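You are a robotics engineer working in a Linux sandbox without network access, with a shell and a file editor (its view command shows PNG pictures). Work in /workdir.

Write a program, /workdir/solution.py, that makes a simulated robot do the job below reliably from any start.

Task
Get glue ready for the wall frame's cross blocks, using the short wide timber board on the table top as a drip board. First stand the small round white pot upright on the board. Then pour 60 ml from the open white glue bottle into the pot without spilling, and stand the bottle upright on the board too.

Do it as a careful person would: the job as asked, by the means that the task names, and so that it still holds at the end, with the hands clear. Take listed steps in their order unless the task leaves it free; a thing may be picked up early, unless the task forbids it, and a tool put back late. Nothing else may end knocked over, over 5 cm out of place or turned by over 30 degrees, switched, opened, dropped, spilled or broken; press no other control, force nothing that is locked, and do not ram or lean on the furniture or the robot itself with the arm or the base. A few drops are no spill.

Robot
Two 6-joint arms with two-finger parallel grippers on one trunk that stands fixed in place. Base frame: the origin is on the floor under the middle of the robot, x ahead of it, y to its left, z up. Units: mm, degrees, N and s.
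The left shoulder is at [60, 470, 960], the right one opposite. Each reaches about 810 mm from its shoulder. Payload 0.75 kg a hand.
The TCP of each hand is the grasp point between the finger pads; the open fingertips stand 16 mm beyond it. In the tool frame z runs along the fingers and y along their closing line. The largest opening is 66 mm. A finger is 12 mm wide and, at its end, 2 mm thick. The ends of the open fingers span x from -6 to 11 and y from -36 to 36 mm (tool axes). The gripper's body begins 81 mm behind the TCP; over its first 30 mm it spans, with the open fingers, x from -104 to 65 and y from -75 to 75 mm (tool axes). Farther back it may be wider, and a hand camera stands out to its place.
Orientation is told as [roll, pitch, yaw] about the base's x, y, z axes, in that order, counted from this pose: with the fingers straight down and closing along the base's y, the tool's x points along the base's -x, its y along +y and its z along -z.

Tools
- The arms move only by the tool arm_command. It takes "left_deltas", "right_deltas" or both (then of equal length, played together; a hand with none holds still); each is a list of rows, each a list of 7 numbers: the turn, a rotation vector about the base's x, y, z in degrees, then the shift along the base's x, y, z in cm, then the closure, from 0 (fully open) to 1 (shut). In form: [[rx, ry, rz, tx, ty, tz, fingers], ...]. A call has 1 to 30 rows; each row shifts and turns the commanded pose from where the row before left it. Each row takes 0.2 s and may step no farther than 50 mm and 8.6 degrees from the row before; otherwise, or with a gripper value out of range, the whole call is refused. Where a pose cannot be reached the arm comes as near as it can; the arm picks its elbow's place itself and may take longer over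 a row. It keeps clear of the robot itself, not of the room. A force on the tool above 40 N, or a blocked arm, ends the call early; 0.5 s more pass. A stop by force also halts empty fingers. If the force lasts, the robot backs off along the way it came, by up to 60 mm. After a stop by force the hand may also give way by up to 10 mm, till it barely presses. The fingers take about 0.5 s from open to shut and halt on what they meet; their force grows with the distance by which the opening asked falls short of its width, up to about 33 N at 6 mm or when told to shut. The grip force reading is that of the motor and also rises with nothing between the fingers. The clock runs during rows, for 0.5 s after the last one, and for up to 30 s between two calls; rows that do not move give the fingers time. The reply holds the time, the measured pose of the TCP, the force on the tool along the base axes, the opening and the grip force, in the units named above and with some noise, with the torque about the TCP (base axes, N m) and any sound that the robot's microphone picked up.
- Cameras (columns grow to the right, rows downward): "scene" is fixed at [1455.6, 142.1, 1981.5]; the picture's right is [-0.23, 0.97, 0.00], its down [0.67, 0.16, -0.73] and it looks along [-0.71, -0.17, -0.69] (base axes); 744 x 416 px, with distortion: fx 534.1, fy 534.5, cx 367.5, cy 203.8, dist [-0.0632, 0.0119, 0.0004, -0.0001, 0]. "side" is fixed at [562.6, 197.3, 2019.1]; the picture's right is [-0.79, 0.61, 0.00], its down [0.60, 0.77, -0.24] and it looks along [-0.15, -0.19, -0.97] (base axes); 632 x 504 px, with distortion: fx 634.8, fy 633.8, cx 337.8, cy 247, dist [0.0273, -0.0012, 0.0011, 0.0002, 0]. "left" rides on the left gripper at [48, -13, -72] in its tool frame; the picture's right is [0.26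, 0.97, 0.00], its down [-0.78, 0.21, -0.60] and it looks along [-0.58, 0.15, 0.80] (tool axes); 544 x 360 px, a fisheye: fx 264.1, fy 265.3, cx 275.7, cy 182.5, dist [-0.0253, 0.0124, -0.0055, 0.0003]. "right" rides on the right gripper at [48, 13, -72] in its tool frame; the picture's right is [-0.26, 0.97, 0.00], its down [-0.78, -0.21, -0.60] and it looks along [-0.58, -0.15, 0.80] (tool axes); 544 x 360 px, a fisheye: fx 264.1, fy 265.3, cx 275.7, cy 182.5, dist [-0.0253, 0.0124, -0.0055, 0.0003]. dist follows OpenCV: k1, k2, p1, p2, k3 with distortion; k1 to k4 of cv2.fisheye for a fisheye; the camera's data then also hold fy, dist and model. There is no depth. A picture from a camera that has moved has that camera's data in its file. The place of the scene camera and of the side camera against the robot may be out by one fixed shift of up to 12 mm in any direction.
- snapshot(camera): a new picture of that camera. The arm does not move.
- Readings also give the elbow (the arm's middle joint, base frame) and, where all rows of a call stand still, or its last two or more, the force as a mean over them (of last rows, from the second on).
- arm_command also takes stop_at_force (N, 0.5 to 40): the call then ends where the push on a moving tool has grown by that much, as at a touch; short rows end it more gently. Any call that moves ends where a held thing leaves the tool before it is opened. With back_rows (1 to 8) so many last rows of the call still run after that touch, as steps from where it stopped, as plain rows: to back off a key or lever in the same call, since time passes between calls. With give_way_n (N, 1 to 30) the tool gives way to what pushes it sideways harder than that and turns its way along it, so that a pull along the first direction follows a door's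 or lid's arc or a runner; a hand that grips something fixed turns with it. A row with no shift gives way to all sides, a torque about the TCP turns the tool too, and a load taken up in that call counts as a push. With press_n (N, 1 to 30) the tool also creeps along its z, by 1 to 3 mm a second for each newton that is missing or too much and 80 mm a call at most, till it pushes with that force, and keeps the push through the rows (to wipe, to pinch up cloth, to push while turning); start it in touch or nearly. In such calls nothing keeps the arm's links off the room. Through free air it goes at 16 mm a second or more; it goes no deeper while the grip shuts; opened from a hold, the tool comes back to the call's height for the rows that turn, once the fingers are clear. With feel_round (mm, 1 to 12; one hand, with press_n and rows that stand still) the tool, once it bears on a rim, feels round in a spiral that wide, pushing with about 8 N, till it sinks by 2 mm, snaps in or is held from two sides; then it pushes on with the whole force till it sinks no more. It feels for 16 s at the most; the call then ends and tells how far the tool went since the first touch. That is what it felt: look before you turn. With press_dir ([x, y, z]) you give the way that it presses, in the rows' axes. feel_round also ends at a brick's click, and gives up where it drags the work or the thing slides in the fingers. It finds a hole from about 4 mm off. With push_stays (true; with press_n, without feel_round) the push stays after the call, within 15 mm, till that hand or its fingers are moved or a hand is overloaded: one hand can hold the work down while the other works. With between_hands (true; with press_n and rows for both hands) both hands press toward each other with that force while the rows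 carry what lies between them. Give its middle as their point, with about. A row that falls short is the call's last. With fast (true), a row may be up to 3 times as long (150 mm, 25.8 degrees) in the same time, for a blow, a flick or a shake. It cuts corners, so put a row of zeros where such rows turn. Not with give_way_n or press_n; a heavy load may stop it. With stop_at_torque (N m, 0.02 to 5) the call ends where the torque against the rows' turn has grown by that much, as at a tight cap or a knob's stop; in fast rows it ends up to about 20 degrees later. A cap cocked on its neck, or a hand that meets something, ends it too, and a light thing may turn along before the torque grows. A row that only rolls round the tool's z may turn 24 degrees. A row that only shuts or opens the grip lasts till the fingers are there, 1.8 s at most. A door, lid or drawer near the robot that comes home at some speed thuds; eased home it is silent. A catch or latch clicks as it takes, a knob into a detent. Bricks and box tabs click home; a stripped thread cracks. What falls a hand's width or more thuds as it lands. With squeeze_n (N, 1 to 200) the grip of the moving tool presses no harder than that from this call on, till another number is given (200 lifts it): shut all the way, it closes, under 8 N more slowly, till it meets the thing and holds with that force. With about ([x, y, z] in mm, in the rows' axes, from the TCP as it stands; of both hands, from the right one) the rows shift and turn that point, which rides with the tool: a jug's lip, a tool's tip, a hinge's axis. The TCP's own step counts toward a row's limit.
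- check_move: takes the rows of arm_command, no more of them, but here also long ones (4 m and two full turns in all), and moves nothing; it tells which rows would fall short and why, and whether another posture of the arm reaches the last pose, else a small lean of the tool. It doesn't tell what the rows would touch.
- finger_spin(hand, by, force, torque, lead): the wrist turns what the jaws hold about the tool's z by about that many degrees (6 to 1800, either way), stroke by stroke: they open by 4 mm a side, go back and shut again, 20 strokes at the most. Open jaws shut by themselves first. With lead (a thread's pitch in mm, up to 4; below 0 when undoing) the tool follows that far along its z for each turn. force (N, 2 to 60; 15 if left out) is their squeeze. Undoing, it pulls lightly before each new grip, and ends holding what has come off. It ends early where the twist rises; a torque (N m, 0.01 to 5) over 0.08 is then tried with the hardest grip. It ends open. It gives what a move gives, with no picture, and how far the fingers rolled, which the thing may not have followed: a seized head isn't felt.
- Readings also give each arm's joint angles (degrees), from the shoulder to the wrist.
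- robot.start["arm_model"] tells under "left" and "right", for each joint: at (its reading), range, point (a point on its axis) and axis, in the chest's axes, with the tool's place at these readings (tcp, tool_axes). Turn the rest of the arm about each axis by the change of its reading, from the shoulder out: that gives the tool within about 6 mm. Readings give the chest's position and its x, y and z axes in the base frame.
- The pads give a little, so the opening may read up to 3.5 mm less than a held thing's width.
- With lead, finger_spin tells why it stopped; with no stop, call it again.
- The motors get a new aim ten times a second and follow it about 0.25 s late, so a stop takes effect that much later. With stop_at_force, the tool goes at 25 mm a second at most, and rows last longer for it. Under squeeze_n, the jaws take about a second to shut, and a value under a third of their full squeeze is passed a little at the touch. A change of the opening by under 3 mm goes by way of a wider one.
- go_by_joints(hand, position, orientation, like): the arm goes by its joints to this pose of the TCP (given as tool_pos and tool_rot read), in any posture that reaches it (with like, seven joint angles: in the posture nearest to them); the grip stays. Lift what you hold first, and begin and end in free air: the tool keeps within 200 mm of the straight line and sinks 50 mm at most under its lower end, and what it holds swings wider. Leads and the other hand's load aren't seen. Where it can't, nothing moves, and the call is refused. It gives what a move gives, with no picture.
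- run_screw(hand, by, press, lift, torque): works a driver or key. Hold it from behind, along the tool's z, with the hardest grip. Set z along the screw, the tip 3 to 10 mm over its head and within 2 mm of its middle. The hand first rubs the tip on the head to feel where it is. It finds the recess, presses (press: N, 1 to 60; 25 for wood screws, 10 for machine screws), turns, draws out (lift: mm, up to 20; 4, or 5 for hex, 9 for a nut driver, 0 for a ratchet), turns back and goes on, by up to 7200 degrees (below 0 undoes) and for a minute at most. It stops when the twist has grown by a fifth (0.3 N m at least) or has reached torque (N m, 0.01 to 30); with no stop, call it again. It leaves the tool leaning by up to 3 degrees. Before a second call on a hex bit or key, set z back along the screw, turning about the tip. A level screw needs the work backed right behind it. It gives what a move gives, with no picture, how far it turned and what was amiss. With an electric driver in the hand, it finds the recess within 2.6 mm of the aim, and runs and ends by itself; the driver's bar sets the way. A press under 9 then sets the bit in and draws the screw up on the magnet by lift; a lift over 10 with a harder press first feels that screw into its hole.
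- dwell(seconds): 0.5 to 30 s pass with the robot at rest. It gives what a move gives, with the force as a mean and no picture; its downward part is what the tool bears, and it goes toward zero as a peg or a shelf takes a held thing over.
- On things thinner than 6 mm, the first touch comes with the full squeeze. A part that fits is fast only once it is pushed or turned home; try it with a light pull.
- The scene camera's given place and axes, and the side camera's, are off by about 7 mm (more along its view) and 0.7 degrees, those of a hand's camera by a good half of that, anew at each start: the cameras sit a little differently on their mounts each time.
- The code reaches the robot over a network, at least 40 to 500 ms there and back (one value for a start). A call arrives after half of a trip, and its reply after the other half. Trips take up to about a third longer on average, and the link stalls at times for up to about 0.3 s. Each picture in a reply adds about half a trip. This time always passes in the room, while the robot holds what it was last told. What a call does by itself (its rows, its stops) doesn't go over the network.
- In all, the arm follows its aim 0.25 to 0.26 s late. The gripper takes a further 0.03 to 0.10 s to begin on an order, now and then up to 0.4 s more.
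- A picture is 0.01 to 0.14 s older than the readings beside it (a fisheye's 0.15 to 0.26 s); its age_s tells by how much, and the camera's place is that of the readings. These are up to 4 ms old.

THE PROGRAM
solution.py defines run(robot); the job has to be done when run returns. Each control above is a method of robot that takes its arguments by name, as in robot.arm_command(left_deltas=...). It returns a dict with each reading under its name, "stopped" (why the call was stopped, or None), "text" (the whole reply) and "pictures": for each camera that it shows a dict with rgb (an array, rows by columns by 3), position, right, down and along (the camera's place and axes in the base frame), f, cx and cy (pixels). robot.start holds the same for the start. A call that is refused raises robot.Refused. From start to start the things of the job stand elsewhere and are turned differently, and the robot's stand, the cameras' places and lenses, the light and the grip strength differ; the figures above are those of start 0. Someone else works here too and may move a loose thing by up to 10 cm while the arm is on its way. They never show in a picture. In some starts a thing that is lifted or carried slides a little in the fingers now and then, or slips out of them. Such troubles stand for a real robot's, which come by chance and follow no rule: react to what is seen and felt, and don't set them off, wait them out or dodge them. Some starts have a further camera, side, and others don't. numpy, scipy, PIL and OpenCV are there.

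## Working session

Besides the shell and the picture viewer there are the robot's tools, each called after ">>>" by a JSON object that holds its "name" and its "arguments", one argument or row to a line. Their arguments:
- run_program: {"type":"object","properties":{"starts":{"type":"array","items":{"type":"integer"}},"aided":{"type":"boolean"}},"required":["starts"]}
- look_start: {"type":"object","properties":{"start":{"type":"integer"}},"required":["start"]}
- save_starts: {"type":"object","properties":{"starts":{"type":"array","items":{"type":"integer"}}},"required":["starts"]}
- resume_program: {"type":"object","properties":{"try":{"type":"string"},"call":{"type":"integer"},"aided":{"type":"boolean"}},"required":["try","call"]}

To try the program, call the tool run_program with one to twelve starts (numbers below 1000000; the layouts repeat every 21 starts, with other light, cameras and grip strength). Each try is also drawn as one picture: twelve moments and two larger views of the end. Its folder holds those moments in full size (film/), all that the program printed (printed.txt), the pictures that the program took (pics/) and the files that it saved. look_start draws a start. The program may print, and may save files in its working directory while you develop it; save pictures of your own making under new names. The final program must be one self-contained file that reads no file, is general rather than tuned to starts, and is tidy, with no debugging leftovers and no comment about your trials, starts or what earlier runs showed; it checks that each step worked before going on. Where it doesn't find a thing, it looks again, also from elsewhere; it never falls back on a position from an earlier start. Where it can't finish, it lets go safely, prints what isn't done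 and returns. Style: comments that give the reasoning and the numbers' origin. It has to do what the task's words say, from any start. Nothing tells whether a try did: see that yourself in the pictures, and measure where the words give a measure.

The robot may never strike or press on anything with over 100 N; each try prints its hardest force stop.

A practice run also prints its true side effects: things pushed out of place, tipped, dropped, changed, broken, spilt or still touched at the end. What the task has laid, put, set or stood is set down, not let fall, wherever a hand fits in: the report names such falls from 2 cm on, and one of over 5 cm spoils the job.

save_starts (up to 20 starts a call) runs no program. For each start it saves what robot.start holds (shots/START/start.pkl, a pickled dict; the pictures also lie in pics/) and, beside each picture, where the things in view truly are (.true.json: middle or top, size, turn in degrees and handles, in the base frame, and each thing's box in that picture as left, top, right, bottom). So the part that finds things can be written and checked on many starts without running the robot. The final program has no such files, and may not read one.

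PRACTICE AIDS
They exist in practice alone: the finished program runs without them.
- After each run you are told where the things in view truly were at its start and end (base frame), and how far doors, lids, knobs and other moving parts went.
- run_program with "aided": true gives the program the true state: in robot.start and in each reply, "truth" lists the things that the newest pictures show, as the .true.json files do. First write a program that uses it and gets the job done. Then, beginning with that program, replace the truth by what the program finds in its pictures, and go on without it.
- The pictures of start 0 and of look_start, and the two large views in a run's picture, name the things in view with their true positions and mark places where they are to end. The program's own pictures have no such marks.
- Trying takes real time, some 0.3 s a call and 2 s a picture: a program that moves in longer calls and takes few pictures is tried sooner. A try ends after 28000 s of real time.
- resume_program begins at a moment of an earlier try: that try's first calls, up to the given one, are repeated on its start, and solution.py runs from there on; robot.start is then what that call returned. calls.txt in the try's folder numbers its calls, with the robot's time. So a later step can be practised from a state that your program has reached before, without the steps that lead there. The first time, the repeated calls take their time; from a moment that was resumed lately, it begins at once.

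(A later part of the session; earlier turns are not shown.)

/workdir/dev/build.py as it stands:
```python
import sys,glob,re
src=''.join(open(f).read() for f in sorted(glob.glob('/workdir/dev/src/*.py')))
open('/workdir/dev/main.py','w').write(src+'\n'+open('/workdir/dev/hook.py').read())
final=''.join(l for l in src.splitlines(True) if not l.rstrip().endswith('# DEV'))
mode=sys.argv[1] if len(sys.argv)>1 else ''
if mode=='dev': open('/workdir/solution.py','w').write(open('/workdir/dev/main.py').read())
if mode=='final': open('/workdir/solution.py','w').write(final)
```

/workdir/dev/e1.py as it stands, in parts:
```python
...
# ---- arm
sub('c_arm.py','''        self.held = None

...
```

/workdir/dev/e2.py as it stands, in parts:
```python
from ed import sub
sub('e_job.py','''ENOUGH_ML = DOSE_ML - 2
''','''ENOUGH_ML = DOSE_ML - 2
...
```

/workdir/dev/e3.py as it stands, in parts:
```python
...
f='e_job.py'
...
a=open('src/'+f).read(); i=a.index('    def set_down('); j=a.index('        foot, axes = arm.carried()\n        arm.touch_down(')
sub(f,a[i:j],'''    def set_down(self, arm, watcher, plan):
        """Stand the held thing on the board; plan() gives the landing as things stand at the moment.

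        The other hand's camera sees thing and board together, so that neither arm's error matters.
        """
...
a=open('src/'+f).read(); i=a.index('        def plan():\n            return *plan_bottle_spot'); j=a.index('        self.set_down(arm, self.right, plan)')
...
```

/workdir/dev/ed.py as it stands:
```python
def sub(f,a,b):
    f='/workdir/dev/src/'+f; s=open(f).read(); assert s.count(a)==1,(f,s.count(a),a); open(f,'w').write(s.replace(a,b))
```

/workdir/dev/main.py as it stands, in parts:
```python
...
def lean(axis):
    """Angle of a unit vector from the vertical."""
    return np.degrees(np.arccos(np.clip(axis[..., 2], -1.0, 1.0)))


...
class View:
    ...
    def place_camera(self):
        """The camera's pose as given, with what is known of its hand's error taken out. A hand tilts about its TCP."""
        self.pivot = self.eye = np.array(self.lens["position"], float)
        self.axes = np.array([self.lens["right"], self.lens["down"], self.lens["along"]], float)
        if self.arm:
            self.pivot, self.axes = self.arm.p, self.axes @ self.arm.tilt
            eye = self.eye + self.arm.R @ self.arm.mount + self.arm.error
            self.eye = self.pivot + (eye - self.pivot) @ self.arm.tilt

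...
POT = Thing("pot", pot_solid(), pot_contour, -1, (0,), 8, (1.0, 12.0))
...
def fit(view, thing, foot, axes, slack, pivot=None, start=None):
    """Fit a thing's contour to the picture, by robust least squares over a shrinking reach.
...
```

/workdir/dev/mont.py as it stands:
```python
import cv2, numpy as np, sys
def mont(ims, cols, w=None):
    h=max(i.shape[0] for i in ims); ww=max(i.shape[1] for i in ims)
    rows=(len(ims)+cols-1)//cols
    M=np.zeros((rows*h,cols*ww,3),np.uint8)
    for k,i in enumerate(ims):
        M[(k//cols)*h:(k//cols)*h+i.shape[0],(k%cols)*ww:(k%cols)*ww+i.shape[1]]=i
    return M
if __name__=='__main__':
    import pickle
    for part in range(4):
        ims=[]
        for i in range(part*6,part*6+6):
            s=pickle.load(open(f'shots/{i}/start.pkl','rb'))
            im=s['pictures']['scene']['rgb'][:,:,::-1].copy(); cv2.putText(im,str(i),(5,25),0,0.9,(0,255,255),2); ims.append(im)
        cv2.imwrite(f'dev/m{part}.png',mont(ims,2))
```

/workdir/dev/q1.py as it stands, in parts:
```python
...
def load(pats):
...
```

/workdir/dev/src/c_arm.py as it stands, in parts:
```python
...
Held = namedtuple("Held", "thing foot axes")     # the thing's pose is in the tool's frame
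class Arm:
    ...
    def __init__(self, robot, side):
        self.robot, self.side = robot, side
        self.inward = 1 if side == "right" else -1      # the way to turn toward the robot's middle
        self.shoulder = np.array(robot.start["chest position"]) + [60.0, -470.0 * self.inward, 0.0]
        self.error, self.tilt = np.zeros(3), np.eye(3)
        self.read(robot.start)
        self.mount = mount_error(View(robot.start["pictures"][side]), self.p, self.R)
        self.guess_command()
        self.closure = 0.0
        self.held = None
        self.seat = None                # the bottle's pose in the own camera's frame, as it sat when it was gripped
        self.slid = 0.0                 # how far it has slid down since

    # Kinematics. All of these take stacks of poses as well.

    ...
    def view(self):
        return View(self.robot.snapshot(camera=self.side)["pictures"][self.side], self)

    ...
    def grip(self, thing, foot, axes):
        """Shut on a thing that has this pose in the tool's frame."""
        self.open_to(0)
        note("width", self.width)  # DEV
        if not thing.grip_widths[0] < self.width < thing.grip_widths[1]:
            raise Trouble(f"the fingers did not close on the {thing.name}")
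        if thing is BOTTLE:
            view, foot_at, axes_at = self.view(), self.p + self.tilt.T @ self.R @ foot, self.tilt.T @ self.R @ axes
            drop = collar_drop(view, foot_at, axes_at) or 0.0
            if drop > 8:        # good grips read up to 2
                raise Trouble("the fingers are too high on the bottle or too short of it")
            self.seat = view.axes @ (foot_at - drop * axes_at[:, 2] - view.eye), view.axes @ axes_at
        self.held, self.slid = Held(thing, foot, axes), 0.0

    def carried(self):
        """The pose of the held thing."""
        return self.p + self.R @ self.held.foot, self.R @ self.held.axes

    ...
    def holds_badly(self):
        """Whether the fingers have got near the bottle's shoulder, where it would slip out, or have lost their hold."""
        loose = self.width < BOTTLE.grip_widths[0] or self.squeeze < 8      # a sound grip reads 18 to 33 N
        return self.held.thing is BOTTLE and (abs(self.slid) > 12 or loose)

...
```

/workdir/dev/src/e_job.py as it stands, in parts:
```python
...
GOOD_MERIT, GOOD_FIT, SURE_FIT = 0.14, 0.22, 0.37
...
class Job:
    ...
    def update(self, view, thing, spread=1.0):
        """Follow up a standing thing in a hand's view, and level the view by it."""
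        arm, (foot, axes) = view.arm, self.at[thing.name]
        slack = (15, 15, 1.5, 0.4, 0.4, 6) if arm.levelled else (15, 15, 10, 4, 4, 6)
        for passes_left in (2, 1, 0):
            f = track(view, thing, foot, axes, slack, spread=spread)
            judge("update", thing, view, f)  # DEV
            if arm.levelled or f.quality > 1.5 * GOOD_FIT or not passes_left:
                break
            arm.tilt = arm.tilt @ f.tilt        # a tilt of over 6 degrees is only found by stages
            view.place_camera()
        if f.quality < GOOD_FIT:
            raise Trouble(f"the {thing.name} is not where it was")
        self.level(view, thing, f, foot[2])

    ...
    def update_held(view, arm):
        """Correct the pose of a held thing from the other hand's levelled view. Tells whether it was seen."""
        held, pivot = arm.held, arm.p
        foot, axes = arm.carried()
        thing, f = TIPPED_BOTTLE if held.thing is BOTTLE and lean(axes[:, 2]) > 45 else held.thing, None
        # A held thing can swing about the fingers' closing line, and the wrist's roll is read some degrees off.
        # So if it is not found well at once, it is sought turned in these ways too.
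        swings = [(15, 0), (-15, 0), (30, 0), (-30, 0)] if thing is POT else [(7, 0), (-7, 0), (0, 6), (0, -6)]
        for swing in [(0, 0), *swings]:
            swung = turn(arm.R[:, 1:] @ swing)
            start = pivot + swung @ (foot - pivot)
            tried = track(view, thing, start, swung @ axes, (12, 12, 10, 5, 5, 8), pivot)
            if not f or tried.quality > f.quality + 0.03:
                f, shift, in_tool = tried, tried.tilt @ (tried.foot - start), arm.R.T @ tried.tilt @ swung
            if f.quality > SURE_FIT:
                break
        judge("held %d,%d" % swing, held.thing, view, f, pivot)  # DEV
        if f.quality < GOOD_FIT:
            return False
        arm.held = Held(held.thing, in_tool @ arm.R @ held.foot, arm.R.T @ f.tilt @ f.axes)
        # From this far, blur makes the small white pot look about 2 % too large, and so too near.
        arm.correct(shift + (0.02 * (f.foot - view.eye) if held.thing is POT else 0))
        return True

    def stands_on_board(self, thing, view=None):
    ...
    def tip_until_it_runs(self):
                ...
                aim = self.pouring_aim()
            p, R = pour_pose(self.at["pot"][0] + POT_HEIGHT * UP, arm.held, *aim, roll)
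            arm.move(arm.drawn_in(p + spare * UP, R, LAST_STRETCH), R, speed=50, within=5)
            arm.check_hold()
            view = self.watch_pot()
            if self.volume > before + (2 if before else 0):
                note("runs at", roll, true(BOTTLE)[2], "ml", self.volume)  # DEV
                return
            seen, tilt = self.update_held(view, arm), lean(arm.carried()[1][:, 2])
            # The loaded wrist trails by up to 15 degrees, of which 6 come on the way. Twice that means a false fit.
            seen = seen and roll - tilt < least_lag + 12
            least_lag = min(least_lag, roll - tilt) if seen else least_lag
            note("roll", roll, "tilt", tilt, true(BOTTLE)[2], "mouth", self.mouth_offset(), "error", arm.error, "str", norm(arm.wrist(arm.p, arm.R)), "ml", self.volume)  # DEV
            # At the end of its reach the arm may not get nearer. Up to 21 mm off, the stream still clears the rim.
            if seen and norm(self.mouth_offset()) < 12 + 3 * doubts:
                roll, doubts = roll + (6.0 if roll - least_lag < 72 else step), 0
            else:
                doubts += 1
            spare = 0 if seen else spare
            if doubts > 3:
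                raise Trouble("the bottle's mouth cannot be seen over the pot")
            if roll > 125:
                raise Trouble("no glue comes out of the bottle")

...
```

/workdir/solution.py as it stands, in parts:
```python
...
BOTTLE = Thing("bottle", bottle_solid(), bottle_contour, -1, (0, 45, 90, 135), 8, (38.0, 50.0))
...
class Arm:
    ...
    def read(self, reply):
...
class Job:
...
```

```bash
cd /workdir/dev && python3 - <<'E'
from ed import sub
sub('e_job.py','''"""Correct the pose of a held thing from the other hand's levelled view. Tells whether it was seen."""''','''"""Correct the pose of a held thing from the other hand's levelled view. Gives the fit's quality, or 0."""''')
sub('e_job.py','''        if f.quality < GOOD_FIT:
            return False
''','''        if f.quality < GOOD_FIT:
            return 0.0
''')
sub('e_job.py','''if held.thing is POT else 0))
        return True
''','''if held.thing is POT else 0))
        return f.quality
''')
sub('e_job.py','''            seen, tilt = self.update_held(view, arm), lean(arm.carried()[1][:, 2])
            # The loaded wrist trails by up to 15 degrees, of which 6 come on the way. Twice that means a false fit.
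            seen = seen and roll - tilt < least_lag + 12
''','''            quality, tilt = self.update_held(view, arm), lean(arm.carried()[1][:, 2])
            # The loaded wrist falls some 6 degrees further behind on the way. A weak fit that tells twice that is false.
            seen = quality > SURE_FIT or (quality > 0 and roll - tilt < least_lag + 12)
''')
sub('e_job.py','''            if doubts > 3:
''','''            if doubts > 3:
                arm.trusted = False     # the bottle may have shifted in the fingers
''')
sub('c_arm.py','''        self.slid = 0.0                 # how far it has slid down since
''','''        self.slid = 0.0                 # how far it has slid down since
        self.trusted = True             # if not, the bottle is put back and gripped anew
''')
sub('c_arm.py','''        self.held, self.slid = Held(thing, foot, axes), 0.0
''','''        self.held, self.slid, self.trusted = Held(thing, foot, axes), 0.0, True
''')
sub('c_arm.py','''(abs(self.slid) > 12 or loose)''','''(abs(self.slid) > 12 or loose or not self.trusted)''')
E
python3 build.py dev; awk 'length>120 && !/# DEV/{print FILENAME": "FNR": "length}' src/*.py; grep -n "time\|" ../runs/049_start252/calls.txt | awk '$0 ~ /39[0-9]\.[0-9]/' | head -12; head -3 ../runs/049_start252/calls.txt
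```

```text
src/e_job.py: 367: 121
182:182 390.0 s snapshot
183:183 391.7 s arm_command
184:184 393.1 s arm_command
185:185 393.1 s snapshot
186:186 395.6 s arm_command
187:187 395.7 s snapshot
188:188 397.1 s snapshot
189:189 399.6 s arm_command
1 0.5 s snapshot
2 0.6 s snapshot
3 7.4 s go_by_joints
```

```bash
cd /workdir/dev && python3 - <<'E'
from ed import sub
sub('e_job.py','''# The loaded wrist falls some 6 degrees further behind on the way. A weak fit that tells twice that is false.''','''# The loaded wrist falls some 6 degrees more behind on the way. A weak fit that tells twice that is false.''')
E
python3 build.py dev
```

```text
(no output)
```

>>> {"name": "run_program", "arguments": {
  "starts": [252,247],
  "aided": true
}}

```text
start 252: the program ran to its end; ended at 280 s after 205 calls; force stops 0; side effects: none; picture: runs/050_start252/film.png
truly, at the start (base frame, mm): glue pot middle [571.0, -217.0, 923.0], turned -109.0 degrees; dusty timber offcut middle [592.0, 133.0, 919.0], turned 16.0 degrees; glue bottle middle [527.0, 301.0, 984.0], turned 109.0 degrees
truly, at the end (base frame, mm): glue pot middle [503.0, 96.0, 961.0], turned -107.0 degrees; dusty timber offcut middle [592.0, 133.0, 919.0], turned 16.0 degrees; glue bottle middle [649.0, 151.0, 1022.0], turned 141.0 degrees
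truly, parts that move: clamp screw turns from 0 (shut) to 5400 (open) degrees: 0 at the start, 0 to 0 on the way, 0 at the end; clamp pad slides from 0 (shut) to 60 (open) mm: 0 at the start, 0 to 0 on the way, 0 at the end
Done: pot and bottle stand on the board, with 59 ml of glue in the pot.

start 247: the program ran to its end; ended at 251 s after 168 calls; force stops 0; side effects: none; picture: runs/050_start247/film.png
truly, at the start (base frame, mm): glue pot middle [502.0, -164.0, 923.0], turned -110.0 degrees; dusty timber offcut middle [552.0, 77.0, 919.0], turned -92.0 degrees; glue bottle middle [532.0, 445.0, 984.0], turned 56.0 degrees
truly, at the end (base frame, mm): glue pot middle [543.0, 16.0, 961.0], turned -107.0 degrees; dusty timber offcut middle [552.0, 77.0, 919.0], turned -92.0 degrees; glue bottle middle [547.0, 138.0, 1022.0], turned -11.0 degrees
truly, parts that move: clamp screw turns from 0 (shut) to 5400 (open) degrees: 0 at the start, 0 to 0 on the way, 0 at the end
Done: pot and bottle stand on the board, with 59 ml of glue in the pot.
```

```bash
cd /workdir/dev && python3 build.py dev && cat >> ../solution.py <<'E'
_uh = Job.update_held; _n = [0]
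def _blind(view, arm):
    q = _uh(view, arm)
    if arm.held.thing is BOTTLE and lean(arm.carried()[1][:, 2]) > 70 and _n[0] < 4:
        _n[0] += 1; return 0.0
    return q
Job.update_held = staticmethod(_blind)
E
```

```text
(no output)
```

>>> {"name": "run_program", "arguments": {
  "starts": [260,261,262,263],
  "aided": true
}}

```text
start 260: the program ran to its end; ended at 285 s after 168 calls; force stops 0; side effects: none; picture: runs/051_start260/film.png
truly, at the start (base frame, mm): glue pot middle [624.0, -229.0, 923.0], turned -114.0 degrees; dusty timber offcut middle [540.0, -19.0, 919.0], turned -90.0 degrees; glue bottle middle [579.0, 229.0, 984.0], turned 81.0 degrees
truly, at the end (base frame, mm): glue pot middle [537.0, -57.0, 961.0], turned -117.0 degrees; dusty timber offcut middle [540.0, -19.0, 919.0], turned -90.0 degrees; glue bottle middle [546.0, 51.0, 1022.0], turned 154.0 degrees
truly, parts that move: clamp screw turns from 0 (shut) to 5400 (open) degrees: 0 at the start, 0 to 0 on the way, 0 at the end; clamp pad slides from 0 (shut) to 60 (open) mm: 0 at the start, 0 to 0 on the way, 0 at the end
Done: pot and bottle stand on the board, with 59 ml of glue in the pot.

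start 261: the program ran to its end; ended at 505 s after 265 calls; force stops 0; side effects: none; picture: runs/051_start261/film.png
truly, at the start (base frame, mm): glue pot middle [670.0, -285.0, 923.0], turned -16.0 degrees; dusty timber offcut middle [670.0, -62.0, 919.0], turned 21.0 degrees; glue bottle middle [617.0, 288.0, 984.0], turned -153.0 degrees
truly, at the end (base frame, mm): glue pot middle [575.0, -57.0, 961.0], turned -4.0 degrees; dusty timber offcut middle [670.0, -62.0, 919.0], turned 21.0 degrees; glue bottle middle [670.0, -42.0, 1022.0], turned 132.0 degrees
truly, parts that move: clamp screw turns from 0 (shut) to 5400 (open) degrees: 0 at the start, 0 to 0 on the way, 0 at the end; clamp pad slides from 0 (shut) to 60 (open) mm: 0 at the start, 0 to 0 on the way, 0 at the end
Trouble: the bottle's mouth cannot be seen over the pot.
Trouble: the bottle has slid in the fingers.
Done: pot and bottle stand on the board, with 59 ml of glue in the pot.

start 262: the program ran to its end; ended at 446 s after 253 calls; force stops 0; side effects: none; picture: runs/051_start262/film.png
truly, at the start (base frame, mm): glue pot middle [599.0, -259.0, 923.0], turned -3.0 degrees; dusty timber offcut middle [645.0, 58.0, 919.0], turned -169.0 degrees; glue bottle middle [590.0, 232.0, 984.0], turned 28.0 degrees
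truly, at the end (base frame, mm): glue pot middle [566.0, 29.0, 961.0], turned 48.0 degrees; dusty timber offcut middle [645.0, 58.0, 919.0], turned -169.0 degrees; glue bottle middle [668.0, 75.0, 1022.0], turned -26.0 degrees
truly, parts that move: clamp screw turns from 0 (shut) to 5400 (open) degrees: 0 at the start, 0 to 0 on the way, 0 at the end; clamp pad slides from 0 (shut) to 60 (open) mm: 0 at the start, 0 to 0 on the way, 0 at the end
Trouble: the pot is not where it was.
Trouble: the bottle's mouth cannot be seen over the pot.
Done: pot and bottle stand on the board, with 60 ml of glue in the pot.

start 263: the program ran to its end; ended at 413 s after 251 calls; force stops 0; side effects: none; picture: runs/051_start263/film.png
truly, at the start (base frame, mm): glue pot middle [639.0, -244.0, 923.0], turned -88.0 degrees; dusty timber offcut middle [537.0, 76.0, 919.0], turned 89.0 degrees; glue bottle middle [521.0, 363.0, 984.0], turned -38.0 degrees
truly, at the end (base frame, mm): glue pot middle [536.0, 22.0, 961.0], turned -86.0 degrees; dusty timber offcut middle [537.0, 76.0, 919.0], turned 89.0 degrees; glue bottle middle [544.0, 139.0, 1022.0], turned -19.0 degrees
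truly, parts that move: clamp screw turns from 0 (shut) to 5400 (open) degrees: 0 at the start, 0 to 0 on the way, 0 at the end; clamp pad slides from 0 (shut) to 60 (open) mm: 0 at the start, 0 to 0 on the way, 0 at the end
Trouble: the bottle's mouth cannot be seen over the pot.
Done: pot and bottle stand on the board, with 59 ml of glue in the pot.
```

```bash
cd /workdir/dev && python3 build.py final && cp ../solution.py final_v2.py && cp -r src src_bak10 && cd .. && wc -l solution.py && grep -n -i "DEV\b\|note(\|trace(\|judge(\|true(\|truth\|open(\|pickle\|start [0-9]\|trial\|earlier\|TODO" solution.py; awk 'length>120{print FNR": "length}' solution.py; python3 - <<'E'
import ast,builtins,re
src=open('/workdir/solution.py').read(); t=ast.parse(src)
names={n.id for n in ast.walk(t) if isinstance(n,ast.Name) and isinstance(n.ctx,ast.Load)}|{n.attr for n in ast.walk(t) if isinstance(n,ast.Attribute)}
defs=[n.name for n in ast.walk(t) if isinstance(n,(ast.FunctionDef,ast.ClassDef))]+[n.id for n in ast.walk(t) if isinstance(n,ast.Name) and isinstance(n.ctx,ast.Store)]
print('unused:',sorted({d for d in defs if d not in names}))
args={a.arg for n in ast.walk(t) if isinstance(n,(ast.FunctionDef,ast.Lambda)) for a in n.args.args+([n.args.vararg] if n.args.vararg else [])+([n.args.kwarg] if n.args.kwarg else [])}
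imp={(a.asname or a.name) for n in ast.walk(t) if isinstance(n,(ast.Import,ast.ImportFrom)) for a in n.names}
exc={n.name for n in ast.walk(t) if isinstance(n,ast.ExceptHandler)}
loads={n.id for n in ast.walk(t) if isinstance(n,ast.Name) and isinstance(n.ctx,ast.Load)}
print('undefined:',loads-set(defs)-args-imp-exc-set(dir(builtins)))
E
sed -n '/^def run/,$p' solution.py
```

```text
1467 solution.py
unused: ['_', '__init__']
undefined: set()
def run(robot):
    job, troubles = Job(robot), []
    # Each attempt takes stock afresh and does what is left. A trouble that keeps coming back is not one of chance.
    while len(troubles) < 20 and not any(troubles.count(trouble) > 9 for trouble in troubles):
        try:
            if troubles:
                job.clear_hands()
            job.do_what_is_left()
            print(f"Done: pot and bottle stand on the board, with {job.volume:.0f} ml of glue in the pot.")
            return
        except (Trouble, robot.Refused) as trouble:
            print(f"Trouble: {trouble}.")
            troubles.append(str(trouble))
    for arm in (job.left, job.right):
        try:
            if arm.held:
                job.put_back(arm)
            arm.park()
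        except (Trouble, robot.Refused) as trouble:
            print(f"Trouble: {trouble}.")
    print("Not done:", "; ".join(job.undone) + ".")
```

>>> {"name": "run_program", "arguments": {
  "starts": [300,301,302,303,304,305,306,307,308,309,310,311]
}}

```text
start 300: the program ran to its end; ended at 242 s after 154 calls; force stops 0; side effects: none; picture: runs/052_start300/film.png
truly, at the start (base frame, mm): glue pot middle [536.0, -396.0, 923.0], turned 151.0 degrees; dusty timber offcut middle [463.0, -222.0, 919.0], turned 3.0 degrees; glue bottle middle [523.0, 10.0, 984.0], turned 130.0 degrees; glue bottle cap middle [550.0, -100.0, 908.0], turned -90.0 degrees
truly, at the end (base frame, mm): glue pot middle [385.0, -191.0, 961.0], turned -178.0 degrees; dusty timber offcut middle [463.0, -222.0, 919.0], turned 3.0 degrees; glue bottle middle [464.0, -197.0, 1022.0], turned 109.0 degrees
truly, parts that move: clamp screw turns from 0 (shut) to 5400 (open) degrees: 0 at the start, 0 to 0 on the way, 0 at the end; clamp pad slides from 0 (shut) to 60 (open) mm: 0 at the start, 0 to 0 on the way, 0 at the end
Done: pot and bottle stand on the board, with 60 ml of glue in the pot.

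start 301: the program ran to its end; ended at 292 s after 172 calls; force stops 0; side effects: none; picture: runs/052_start301/film.png
truly, at the start (base frame, mm): glue pot middle [510.0, -261.0, 923.0], turned 148.0 degrees; dusty timber offcut middle [568.0, -67.0, 919.0], turned -155.0 degrees; glue bottle middle [584.0, 279.0, 984.0], turned -62.0 degrees
truly, at the end (base frame, mm): glue pot middle [510.0, -85.0, 961.0], turned 165.0 degrees; dusty timber offcut middle [568.0, -67.0, 919.0], turned -155.0 degrees; glue bottle middle [612.0, -33.0, 1022.0], turned -50.0 degrees
truly, parts that move: clamp screw turns from 0 (shut) to 5400 (open) degrees: 0 at the start, 0 to 0 on the way, 0 at the end; clamp pad slides from 0 (shut) to 60 (open) mm: 0 at the start, 0 to 0 on the way, 0 at the end
Done: pot and bottle stand on the board, with 59 ml of glue in the pot.

start 302: the program ran to its end; ended at 270 s after 156 calls; force stops 0; side effects: none; picture: runs/052_start302/film.png
truly, at the start (base frame, mm): glue pot middle [624.0, -229.0, 923.0], turned -114.0 degrees; dusty timber offcut middle [540.0, -19.0, 919.0], turned -90.0 degrees; glue bottle middle [579.0, 229.0, 984.0], turned 81.0 degrees
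truly, at the end (base frame, mm): glue pot middle [539.0, -59.0, 961.0], turned -110.0 degrees; dusty timber offcut middle [540.0, -19.0, 919.0], turned -90.0 degrees; glue bottle middle [546.0, 51.0, 1022.0], turned 155.0 degrees
truly, parts that move: clamp screw turns from 0 (shut) to 5400 (open) degrees: 0 at the start, 0 to 0 on the way, 0 at the end; clamp pad slides from 0 (shut) to 60 (open) mm: 0 at the start, 0 to 0 on the way, 0 at the end
Done: pot and bottle stand on the board, with 62 ml of glue in the pot.

start 303: the program ran to its end; ended at 238 s after 158 calls; force stops 0; side effects: none; picture: runs/052_start303/film.png
truly, at the start (base frame, mm): glue pot middle [670.0, -285.0, 923.0], turned -16.0 degrees; dusty timber offcut middle [670.0, -62.0, 919.0], turned 21.0 degrees; glue bottle middle [617.0, 288.0, 984.0], turned -153.0 degrees
truly, at the end (base frame, mm): glue pot middle [569.0, -57.0, 961.0], turned -17.0 degrees; dusty timber offcut middle [670.0, -62.0, 919.0], turned 21.0 degrees; glue bottle middle [669.0, -41.0, 1022.0], turned 129.0 degrees
truly, parts that move: clamp screw turns from 0 (shut) to 5400 (open) degrees: 0 at the start, 0 to 0 on the way, 0 at the end; clamp pad slides from 0 (shut) to 60 (open) mm: 0 at the start, 0 to 0 on the way, 0 at the end
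Done: pot and bottle stand on the board, with 59 ml of glue in the pot.

start 304: the program ran to its end; ended at 404 s after 193 calls; force stops 0; side effects: none; picture: runs/052_start304/film.png
truly, at the start (base frame, mm): glue pot middle [599.0, -259.0, 923.0], turned -3.0 degrees; dusty timber offcut middle [645.0, 58.0, 919.0], turned -169.0 degrees; glue bottle middle [590.0, 232.0, 984.0], turned 28.0 degrees
truly, at the end (base frame, mm): glue pot middle [563.0, 24.0, 961.0], turned 33.0 degrees; dusty timber offcut middle [645.0, 58.0, 919.0], turned -169.0 degrees; glue bottle middle [661.0, 76.0, 1022.0], turned -46.0 degrees
truly, parts that move: clamp screw turns from 0 (shut) to 5400 (open) degrees: 0 at the start, 0 to 0 on the way, 0 at the end; clamp pad slides from 0 (shut) to 60 (open) mm: 0 at the start, 0 to 0 on the way, 0 at the end
Trouble: the bottle has slid in the fingers.
Done: pot and bottle stand on the board, with 61 ml of glue in the pot.

start 305: the program ran to its end; ended at 272 s after 155 calls; force stops 0; side effects: none; picture: runs/052_start305/film.png
truly, at the start (base frame, mm): glue pot middle [639.0, -244.0, 923.0], turned -89.0 degrees; dusty timber offcut middle [537.0, 76.0, 919.0], turned 89.0 degrees; glue bottle middle [521.0, 363.0, 984.0], turned -38.0 degrees
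truly, at the end (base frame, mm): glue pot middle [536.0, 21.0, 961.0], turned -84.0 degrees; dusty timber offcut middle [537.0, 76.0, 919.0], turned 89.0 degrees; glue bottle middle [542.0, 140.0, 1022.0], turned -14.0 degrees
truly, parts that move: clamp screw turns from 0 (shut) to 5400 (open) degrees: 0 at the start, 0 to 0 on the way, 0 at the end; clamp pad slides from 0 (shut) to 60 (open) mm: 0 at the start, 0 to 0 on the way, 0 at the end
Done: pot and bottle stand on the board, with 59 ml of glue in the pot.

start 306: the program ran to its end; ended at 234 s after 177 calls; force stops 0; side effects: none; picture: runs/052_start306/film.png
truly, at the start (base frame, mm): glue pot middle [580.0, -164.0, 923.0], turned -70.0 degrees; dusty timber offcut middle [509.0, 163.0, 919.0], turned -95.0 degrees; glue bottle middle [673.0, 341.0, 984.0], turned 117.0 degrees
truly, at the end (base frame, mm): glue pot middle [492.0, 99.0, 961.0], turned -25.0 degrees; dusty timber offcut middle [509.0, 163.0, 919.0], turned -95.0 degrees; glue bottle middle [525.0, 208.0, 1022.0], turned 167.0 degrees
truly, parts that move: clamp screw turns from 0 (shut) to 5400 (open) degrees: 0 at the start, 0 to 0 on the way, 0 at the end; clamp pad slides from 0 (shut) to 60 (open) mm: 0 at the start, 0 to 0 on the way, 0 at the end
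Done: pot and bottle stand on the board, with 60 ml of glue in the pot.

start 307: the program ran to its end; ended at 236 s after 167 calls; force stops 0; side effects: none; picture: runs/052_start307/film.png
truly, at the start (base frame, mm): glue pot middle [503.0, -254.0, 923.0], turned 56.0 degrees; dusty timber offcut middle [584.0, -85.0, 919.0], turned -169.0 degrees; glue bottle middle [662.0, 256.0, 984.0], turned 147.0 degrees
truly, at the end (base frame, mm): glue pot middle [516.0, -81.0, 961.0], turned 53.0 degrees; dusty timber offcut middle [584.0, -85.0, 919.0], turned -169.0 degrees; glue bottle middle [606.0, -53.0, 1022.0], turned 123.0 degrees
truly, parts that move: clamp screw turns from 0 (shut) to 5400 (open) degrees: 0 at the start, 0 to 0 on the way, 0 at the end; clamp pad slides from 0 (shut) to 60 (open) mm: 0 at the start, 0 to 0 on the way, 0 at the end
Done: pot and bottle stand on the board, with 60 ml of glue in the pot.

start 308: the program ran to its end; ended at 312 s after 164 calls; force stops 0; side effects: none; picture: runs/052_start308/film.png
truly, at the start (base frame, mm): glue pot middle [519.0, -400.0, 923.0], turned -55.0 degrees; dusty timber offcut middle [620.0, -62.0, 919.0], turned 93.0 degrees; glue bottle middle [621.0, 264.0, 984.0], turned 5.0 degrees
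truly, at the end (base frame, mm): glue pot middle [610.0, -53.0, 961.0], turned -43.0 degrees; dusty timber offcut middle [620.0, -62.0, 919.0], turned 93.0 degrees; glue bottle middle [642.0, 22.0, 1022.0], turned -26.0 degrees
truly, parts that move: clamp screw turns from 0 (shut) to 5400 (open) degrees: 0 at the start, 0 to 0 on the way, 0 at the end; clamp pad slides from 0 (shut) to 60 (open) mm: 0 at the start, 0 to 0 on the way, 0 at the end
Trouble: the pot is not where it was.
Done: pot and bottle stand on the board, with 59 ml of glue in the pot.

start 309: the program ran to its end; ended at 431 s after 257 calls; force stops 0; side effects: basket offcut was pushed out of place; picture: runs/052_start309/film.png
truly, at the start (base frame, mm): glue pot middle [523.0, -407.0, 923.0], turned 57.0 degrees; dusty timber offcut middle [595.0, -114.0, 919.0], turned 155.0 degrees; glue bottle middle [521.0, 188.0, 984.0], turned -11.0 degrees
truly, at the end (base frame, mm): glue pot middle [579.0, -171.0, 961.0], turned 121.0 degrees; dusty timber offcut middle [599.0, -186.0, 919.0], turned 178.0 degrees; glue bottle middle [504.0, -152.0, 1022.0], turned -42.0 degrees
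truly, parts that move: clamp screw turns from 0 (shut) to 5400 (open) degrees: 0 at the start, 0 to 0 on the way, 0 at the end; clamp pad slides from 0 (shut) to 60 (open) mm: 0 at the start, 0 to 0 on the way, 0 at the end
Trouble: the pot is not where it was.
Trouble: the left hand has run into something.
Trouble: the board is not where it was.
Done: pot and bottle stand on the board, with 59 ml of glue in the pot.

start 310: the program ran to its end; ended at 225 s after 154 calls; force stops 0; side effects: none; picture: runs/052_start310/film.png
truly, at the start (base frame, mm): glue pot middle [502.0, -164.0, 923.0], turned -110.0 degrees; dusty timber offcut middle [552.0, 77.0, 919.0], turned -92.0 degrees; glue bottle middle [532.0, 445.0, 984.0], turned 56.0 degrees
truly, at the end (base frame, mm): glue pot middle [548.0, 7.0, 961.0], turned -127.0 degrees; dusty timber offcut middle [552.0, 77.0, 919.0], turned -92.0 degrees; glue bottle middle [562.0, 121.0, 1022.0], turned -15.0 degrees
truly, parts that move: clamp screw turns from 0 (shut) to 5400 (open) degrees: 0 at the start, 0 to 0 on the way, 0 at the end
Done: pot and bottle stand on the board, with 59 ml of glue in the pot.

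start 311: the program ran to its end; ended at 233 s after 176 calls; force stops 0; side effects: none; picture: runs/052_start311/film.png
truly, at the start (base frame, mm): glue pot middle [651.0, -305.0, 923.0], turned 30.0 degrees; dusty timber offcut middle [561.0, -66.0, 919.0], turned 175.0 degrees; glue bottle middle [589.0, 314.0, 984.0], turned -172.0 degrees
truly, at the end (base frame, mm): glue pot middle [580.0, -54.0, 961.0], turned 75.0 degrees; dusty timber offcut middle [561.0, -66.0, 919.0], turned 175.0 degrees; glue bottle middle [479.0, -75.0, 1022.0], turned 148.0 degrees
truly, parts that move: clamp screw turns from 0 (shut) to 5400 (open) degrees: 0 at the start, 0 to 0 on the way, 0 at the end; clamp pad slides from 0 (shut) to 60 (open) mm: 0 at the start, 0 to 0 on the way, 0 at the end
Done: pot and bottle stand on the board, with 63 ml of glue in the pot.
```

View /workdir/runs/052_start309/film.png

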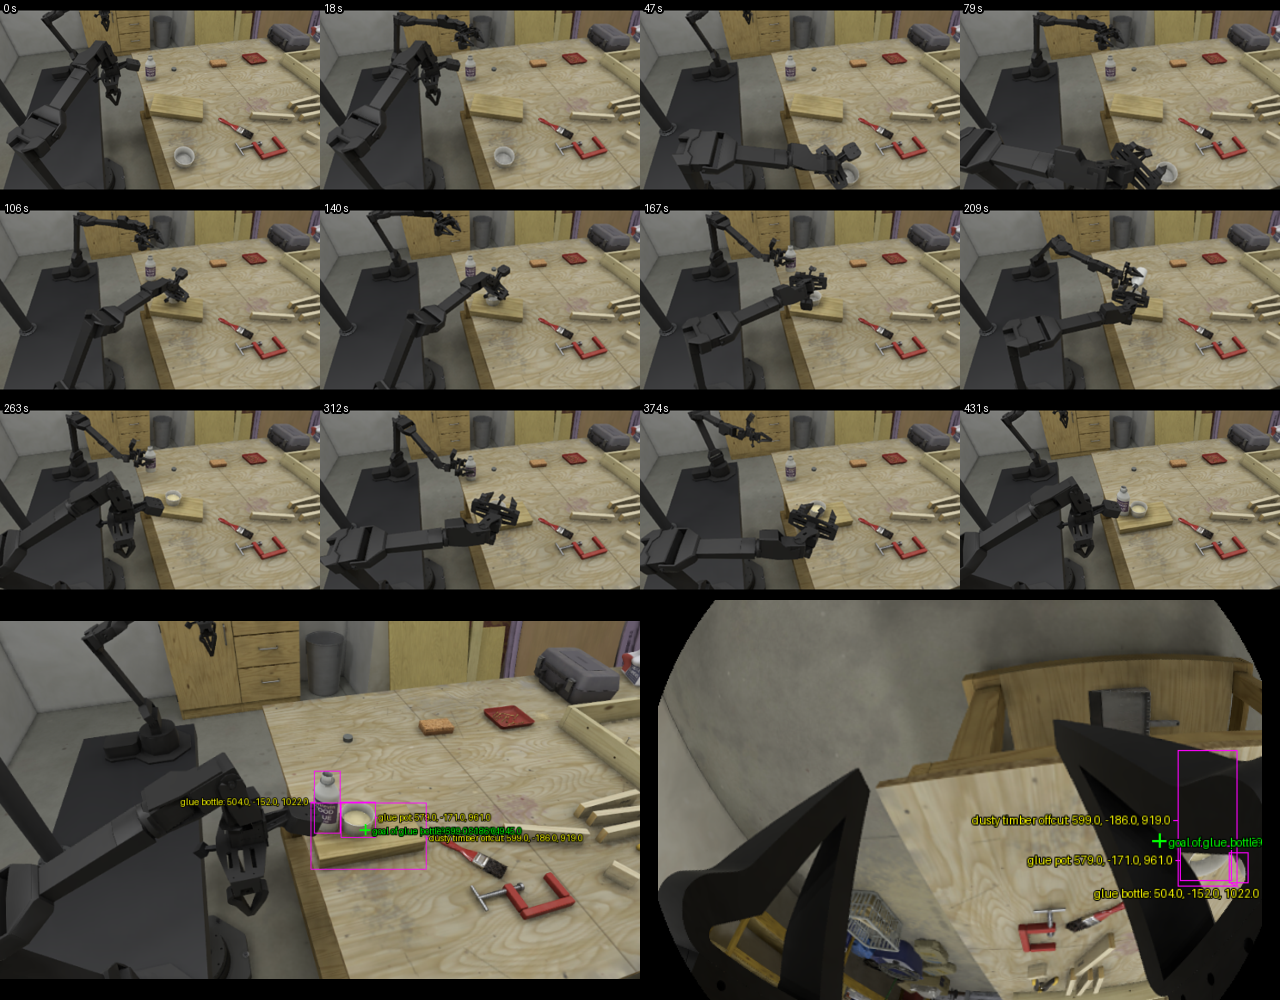

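```bash
cd /workdir/runs/052_start309; ls; ls film; cat printed.txt; awk '{printf "%s:%s:%s  ", $1,$2,substr($4,1,4)}' calls.txt | fold -w 200; echo; ls pics | grep png | tr '\n' ' '
```

```text
calls.txt
film
film.png
pics
printed.txt
solution.py
00_0s.png
01_18s.png
02_47s.png
03_79s.png
04_106s.png
05_140s.png
06_167s.png
07_209s.png
08_263s.png
09_312s.png
10_374s.png
11_431s.png
Trouble: the pot is not where it was.
Trouble: the left hand has run into something.
Trouble: the board is not where it was.
Done: pot and bottle stand on the board, with 59 ml of glue in the pot.
1:0.4:snap  2:0.5:snap  3:6.2:go_b  4:12.6:arm_  5:12.6:snap  6:15.5:arm_  7:15.5:snap  8:18.3:go_b  9:23.7:arm_  10:24.8:arm_  11:24.9:snap  12:27.1:arm_  13:27.1:snap  14:34.7:arm_  15:37.1:arm_  16
:37.1:snap  17:40.2:arm_  18:40.2:snap  19:47.0:arm_  20:48.1:arm_  21:49.3:arm_  22:50.8:arm_  23:52.8:arm_  24:55.8:arm_  25:55.8:snap  26:55.9:snap  27:68.2:arm_  28:68.2:snap  29:71.8:arm_  30:71.
8:snap  31:79.4:arm_  32:80.6:arm_  33:80.6:snap  34:82.2:arm_  35:82.2:snap  36:89.7:arm_  37:92.1:arm_  38:92.1:snap  39:94.7:arm_  40:94.8:snap  41:96.7:arm_  42:98.0:arm_  43:100.0:arm_  44:106.2:
arm_  45:107.2:arm_  46:107.2:snap  47:108.9:arm_  48:108.9:snap  49:110.6:arm_  50:111.5:arm_  51:112.5:arm_  52:113.5:arm_  53:114.5:arm_  54:115.4:arm_  55:116.2:arm_  56:117.3:arm_  57:118.5:arm_ 
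 58:120.0:arm_  59:120.1:snap  60:122.9:arm_  61:124.3:arm_  62:124.3:snap  63:131.5:arm_  64:131.5:snap  65:139.7:arm_  66:146.2:arm_  67:147.6:arm_  68:149.9:arm_  69:150.0:snap  70:152.5:arm_  71:1
52.5:snap  72:154.9:arm_  73:156.6:arm_  74:156.7:snap  75:158.7:arm_  76:158.7:snap  77:161.3:arm_  78:167.1:arm_  79:168.5:arm_  80:168.5:snap  81:171.1:arm_  82:171.2:snap  83:172.5:snap  84:176.1:
arm_  85:177.1:arm_  86:177.1:snap  87:182.3:arm_  88:182.4:snap  89:182.5:snap  90:185.7:arm_  91:186.9:arm_  92:186.9:snap  93:187.0:snap  94:188.9:arm_  95:188.9:snap  96:189.0:snap  97:190.9:arm_ 
 98:191.9:arm_  99:192.9:arm_  100:193.0:snap  101:193.1:snap  102:194.7:arm_  103:194.8:snap  104:194.9:snap  105:196.6:arm_  106:196.7:snap  107:196.8:snap  108:198.2:arm_  109:198.3:snap  110:198.4
:snap  111:199.9:arm_  112:199.9:snap  113:200.0:snap  114:201.8:arm_  115:201.8:snap  116:201.9:snap  117:203.6:arm_  118:203.6:snap  119:203.7:snap  120:205.0:arm_  121:206.1:dwel  122:206.2:snap  1
23:206.3:snap  124:208.7:arm_  125:210.8:dwel  126:211.7:arm_  127:212.9:dwel  128:212.9:snap  129:213.0:snap  130:215.1:arm_  131:216.0:arm_  132:217.2:dwel  133:217.2:snap  134:217.3:snap  135:219.4
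:arm_  136:220.6:arm_  137:221.8:dwel  138:221.8:snap  139:221.9:snap  140:224.0:arm_  141:225.2:arm_  142:226.3:dwel  143:226.4:snap  144:226.5:snap  145:228.6:arm_  146:229.6:arm_  147:230.8:dwel  1
48:230.8:snap  149:230.9:snap  150:232.9:arm_  151:238.8:arm_  152:240.0:arm_  153:242.0:arm_  154:242.0:snap  155:244.1:snap  156:247.6:arm_  157:248.6:arm_  158:249.6:arm_  159:250.6:arm_  160:251.4
:arm_  161:256.5:arm_  162:257.7:arm_  163:263.3:arm_  164:263.3:snap  165:263.4:snap  166:271.7:arm_  167:271.7:snap  168:275.3:arm_  169:275.3:snap  170:279.3:arm_  171:279.4:snap  172:282.2:arm_  1
73:282.2:snap  174:284.6:snap  175:289.1:arm_  176:290.1:arm_  177:290.1:snap  178:290.2:snap  179:296.0:arm_  180:297.0:arm_  181:298.0:arm_  182:298.9:arm_  183:299.9:arm_  184:300.9:arm_  185:301.8
:arm_  186:302.8:arm_  187:303.8:arm_  188:304.7:arm_  189:305.7:arm_  190:306.6:arm_  191:307.6:arm_  192:308.6:arm_  193:309.5:arm_  194:310.5:arm_  195:311.2:arm_  196:312.4:arm_  197:314.6:arm_  1
98:315.5:arm_  199:317.7:arm_  200:319.6:arm_  201:324.6:arm_  202:330.2:arm_  203:331.1:arm_  204:331.2:snap  205:331.3:snap  206:342.6:arm_  207:342.7:snap  208:345.6:arm_  209:345.6:snap  210:353.1
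:arm_  211:354.2:arm_  212:354.3:snap  213:361.2:arm_  214:361.3:snap  215:367.4:arm_  216:373.9:arm_  217:375.3:arm_  218:377.7:arm_  219:377.7:snap  220:380.2:arm_  221:380.3:snap  222:383.0:arm_  2
23:384.1:arm_  224:384.2:snap  225:386.3:arm_  226:386.3:snap  227:387.6:arm_  228:387.6:snap  229:390.3:arm_  230:390.4:snap  231:392.2:snap  232:397.2:arm_  233:398.2:arm_  234:398.2:snap  235:398.4
:snap  236:400.2:arm_  237:400.2:snap  238:400.3:snap  239:402.4:arm_  240:403.4:arm_  241:404.3:arm_  242:405.5:arm_  243:406.5:arm_  244:407.4:arm_  245:408.2:arm_  246:409.3:arm_  247:412.1:arm_  2
48:413.3:arm_  249:413.3:snap  250:414.8:arm_  251:417.1:arm_  252:418.8:arm_  253:424.2:arm_  254:430.2:arm_  255:431.1:arm_  256:431.2:snap  257:431.3:snap  
000_left.png 000_right.png 000_scene.png 000_side.png 001_scene.png 002_side.png 007_left.png 009_left.png 015_right.png 017_right.png 021_right.png 024_right.png 033_scene.png 034_side.png 037_left.png 039_left.png 043_right.png 045_right.png 049_right.png 051_right.png 060_left.png 062_left.png 075_left.png 078_left.png 081_left.png 088_left.png 090_left.png 094_left.png 096_left.png 101_right.png 103_right.png 104_left.png 108_left.png 110_left.png 111_right.png 115_left.png 116_right.png 118_left.png 119_right.png 123_left.png 124_right.png 126_left.png 127_right.png 130_left.png 131_right.png 133_left.png 134_right.png 136_left.png 137_right.png 139_left.png 140_right.png 142_left.png 143_right.png 146_left.png 147_right.png 153_left.png 154_right.png 158_left.png 159_right.png 164_left.png 165_right.png 169_left.png 170_right.png 174_left.png 175_right.png 181_right.png 182_left.png 193_scene.png 194_side.png 196_right.png 198_right.png 201_right.png 203_right.png 204_left.png 207_left.png 208_right.png 237_scene.png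 238_side.png 240_right.png 242_right.png 246_left.png 248_left.png 254_left.png 256_left.png 259_left.png 261_left.png 263_right.png 265_right.png 266_left.png 270_left.png 271_right.png 273_left.png 274_right.png 285_right.png 293_scene.png 294_side.png 
```

```bash
cd /workdir/dev && python3 - <<'E'
from u import *
d='../runs/052_start309/pics/'
ims=[]
for n in ['096_left','104_left','174_left','175_right','181_right','182_left','193_scene','194_side','208_right']:
    im=cv2.imread(d+n+'.png'); im=cv2.resize(im,(600,397)); cv2.putText(im,n,(3,14),0,0.5,(0,255,255),1,cv2.LINE_AA); ims.append(im)
cv2.imwrite('v.png',mont(ims,3))
for n in ['174_left','182_left','181_right']:
    j=json.load(open(d+n+'.json')); print(n,j['position'],j['along'])
E
```

```text
174_left [602.5, 64.4, 1015.4] [0.5149, -0.8521, 0.0943]
182_left [547.8, 50.4, 1029.2] [0.8493, -0.167, 0.5008]
181_right [474.2, -360.9, 1275.3] [0.2916, 0.6013, -0.744]
```

View /workdir/dev/v.png

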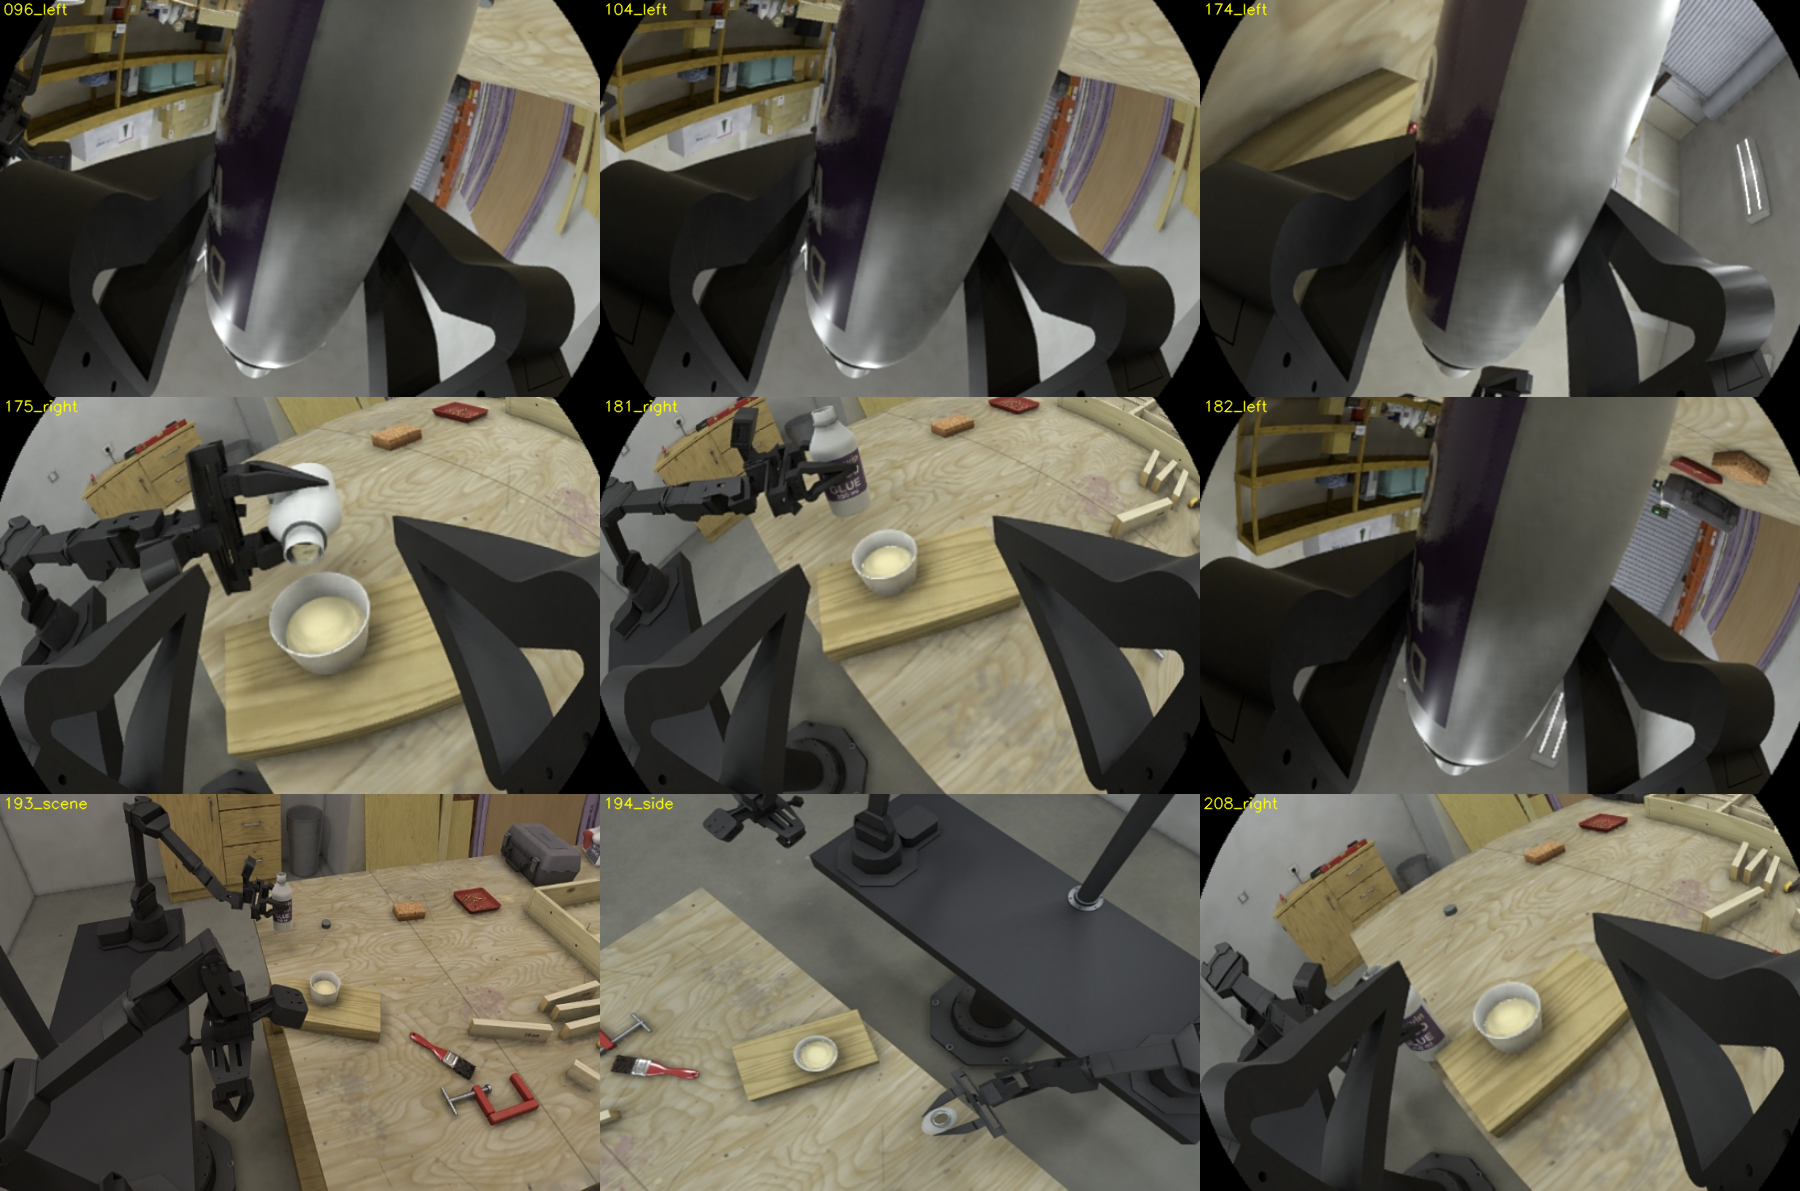

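```bash
cd /workdir && cat > solution.py <<'E'
import numpy as np
def run(robot):
    s = robot.start
    print({k: s[k] for k in s if k.startswith('left_') or k in ('time', 'stopped')})
    seen = {}
    for c in ('side', 'scene'):
        r = robot.snapshot(camera=c)
        for t in r.get('truth', []): seen[t['name']] = t
    r = robot.dwell(seconds=0.5)
    print({k: r[k] for k in r if k.startswith('left_')})
    for n, t in seen.items(): print(n, t['centre'], t.get('foot_top_z'), t.get('yaw'), t.get('tilt'))
E
```

```text
(no output)
```

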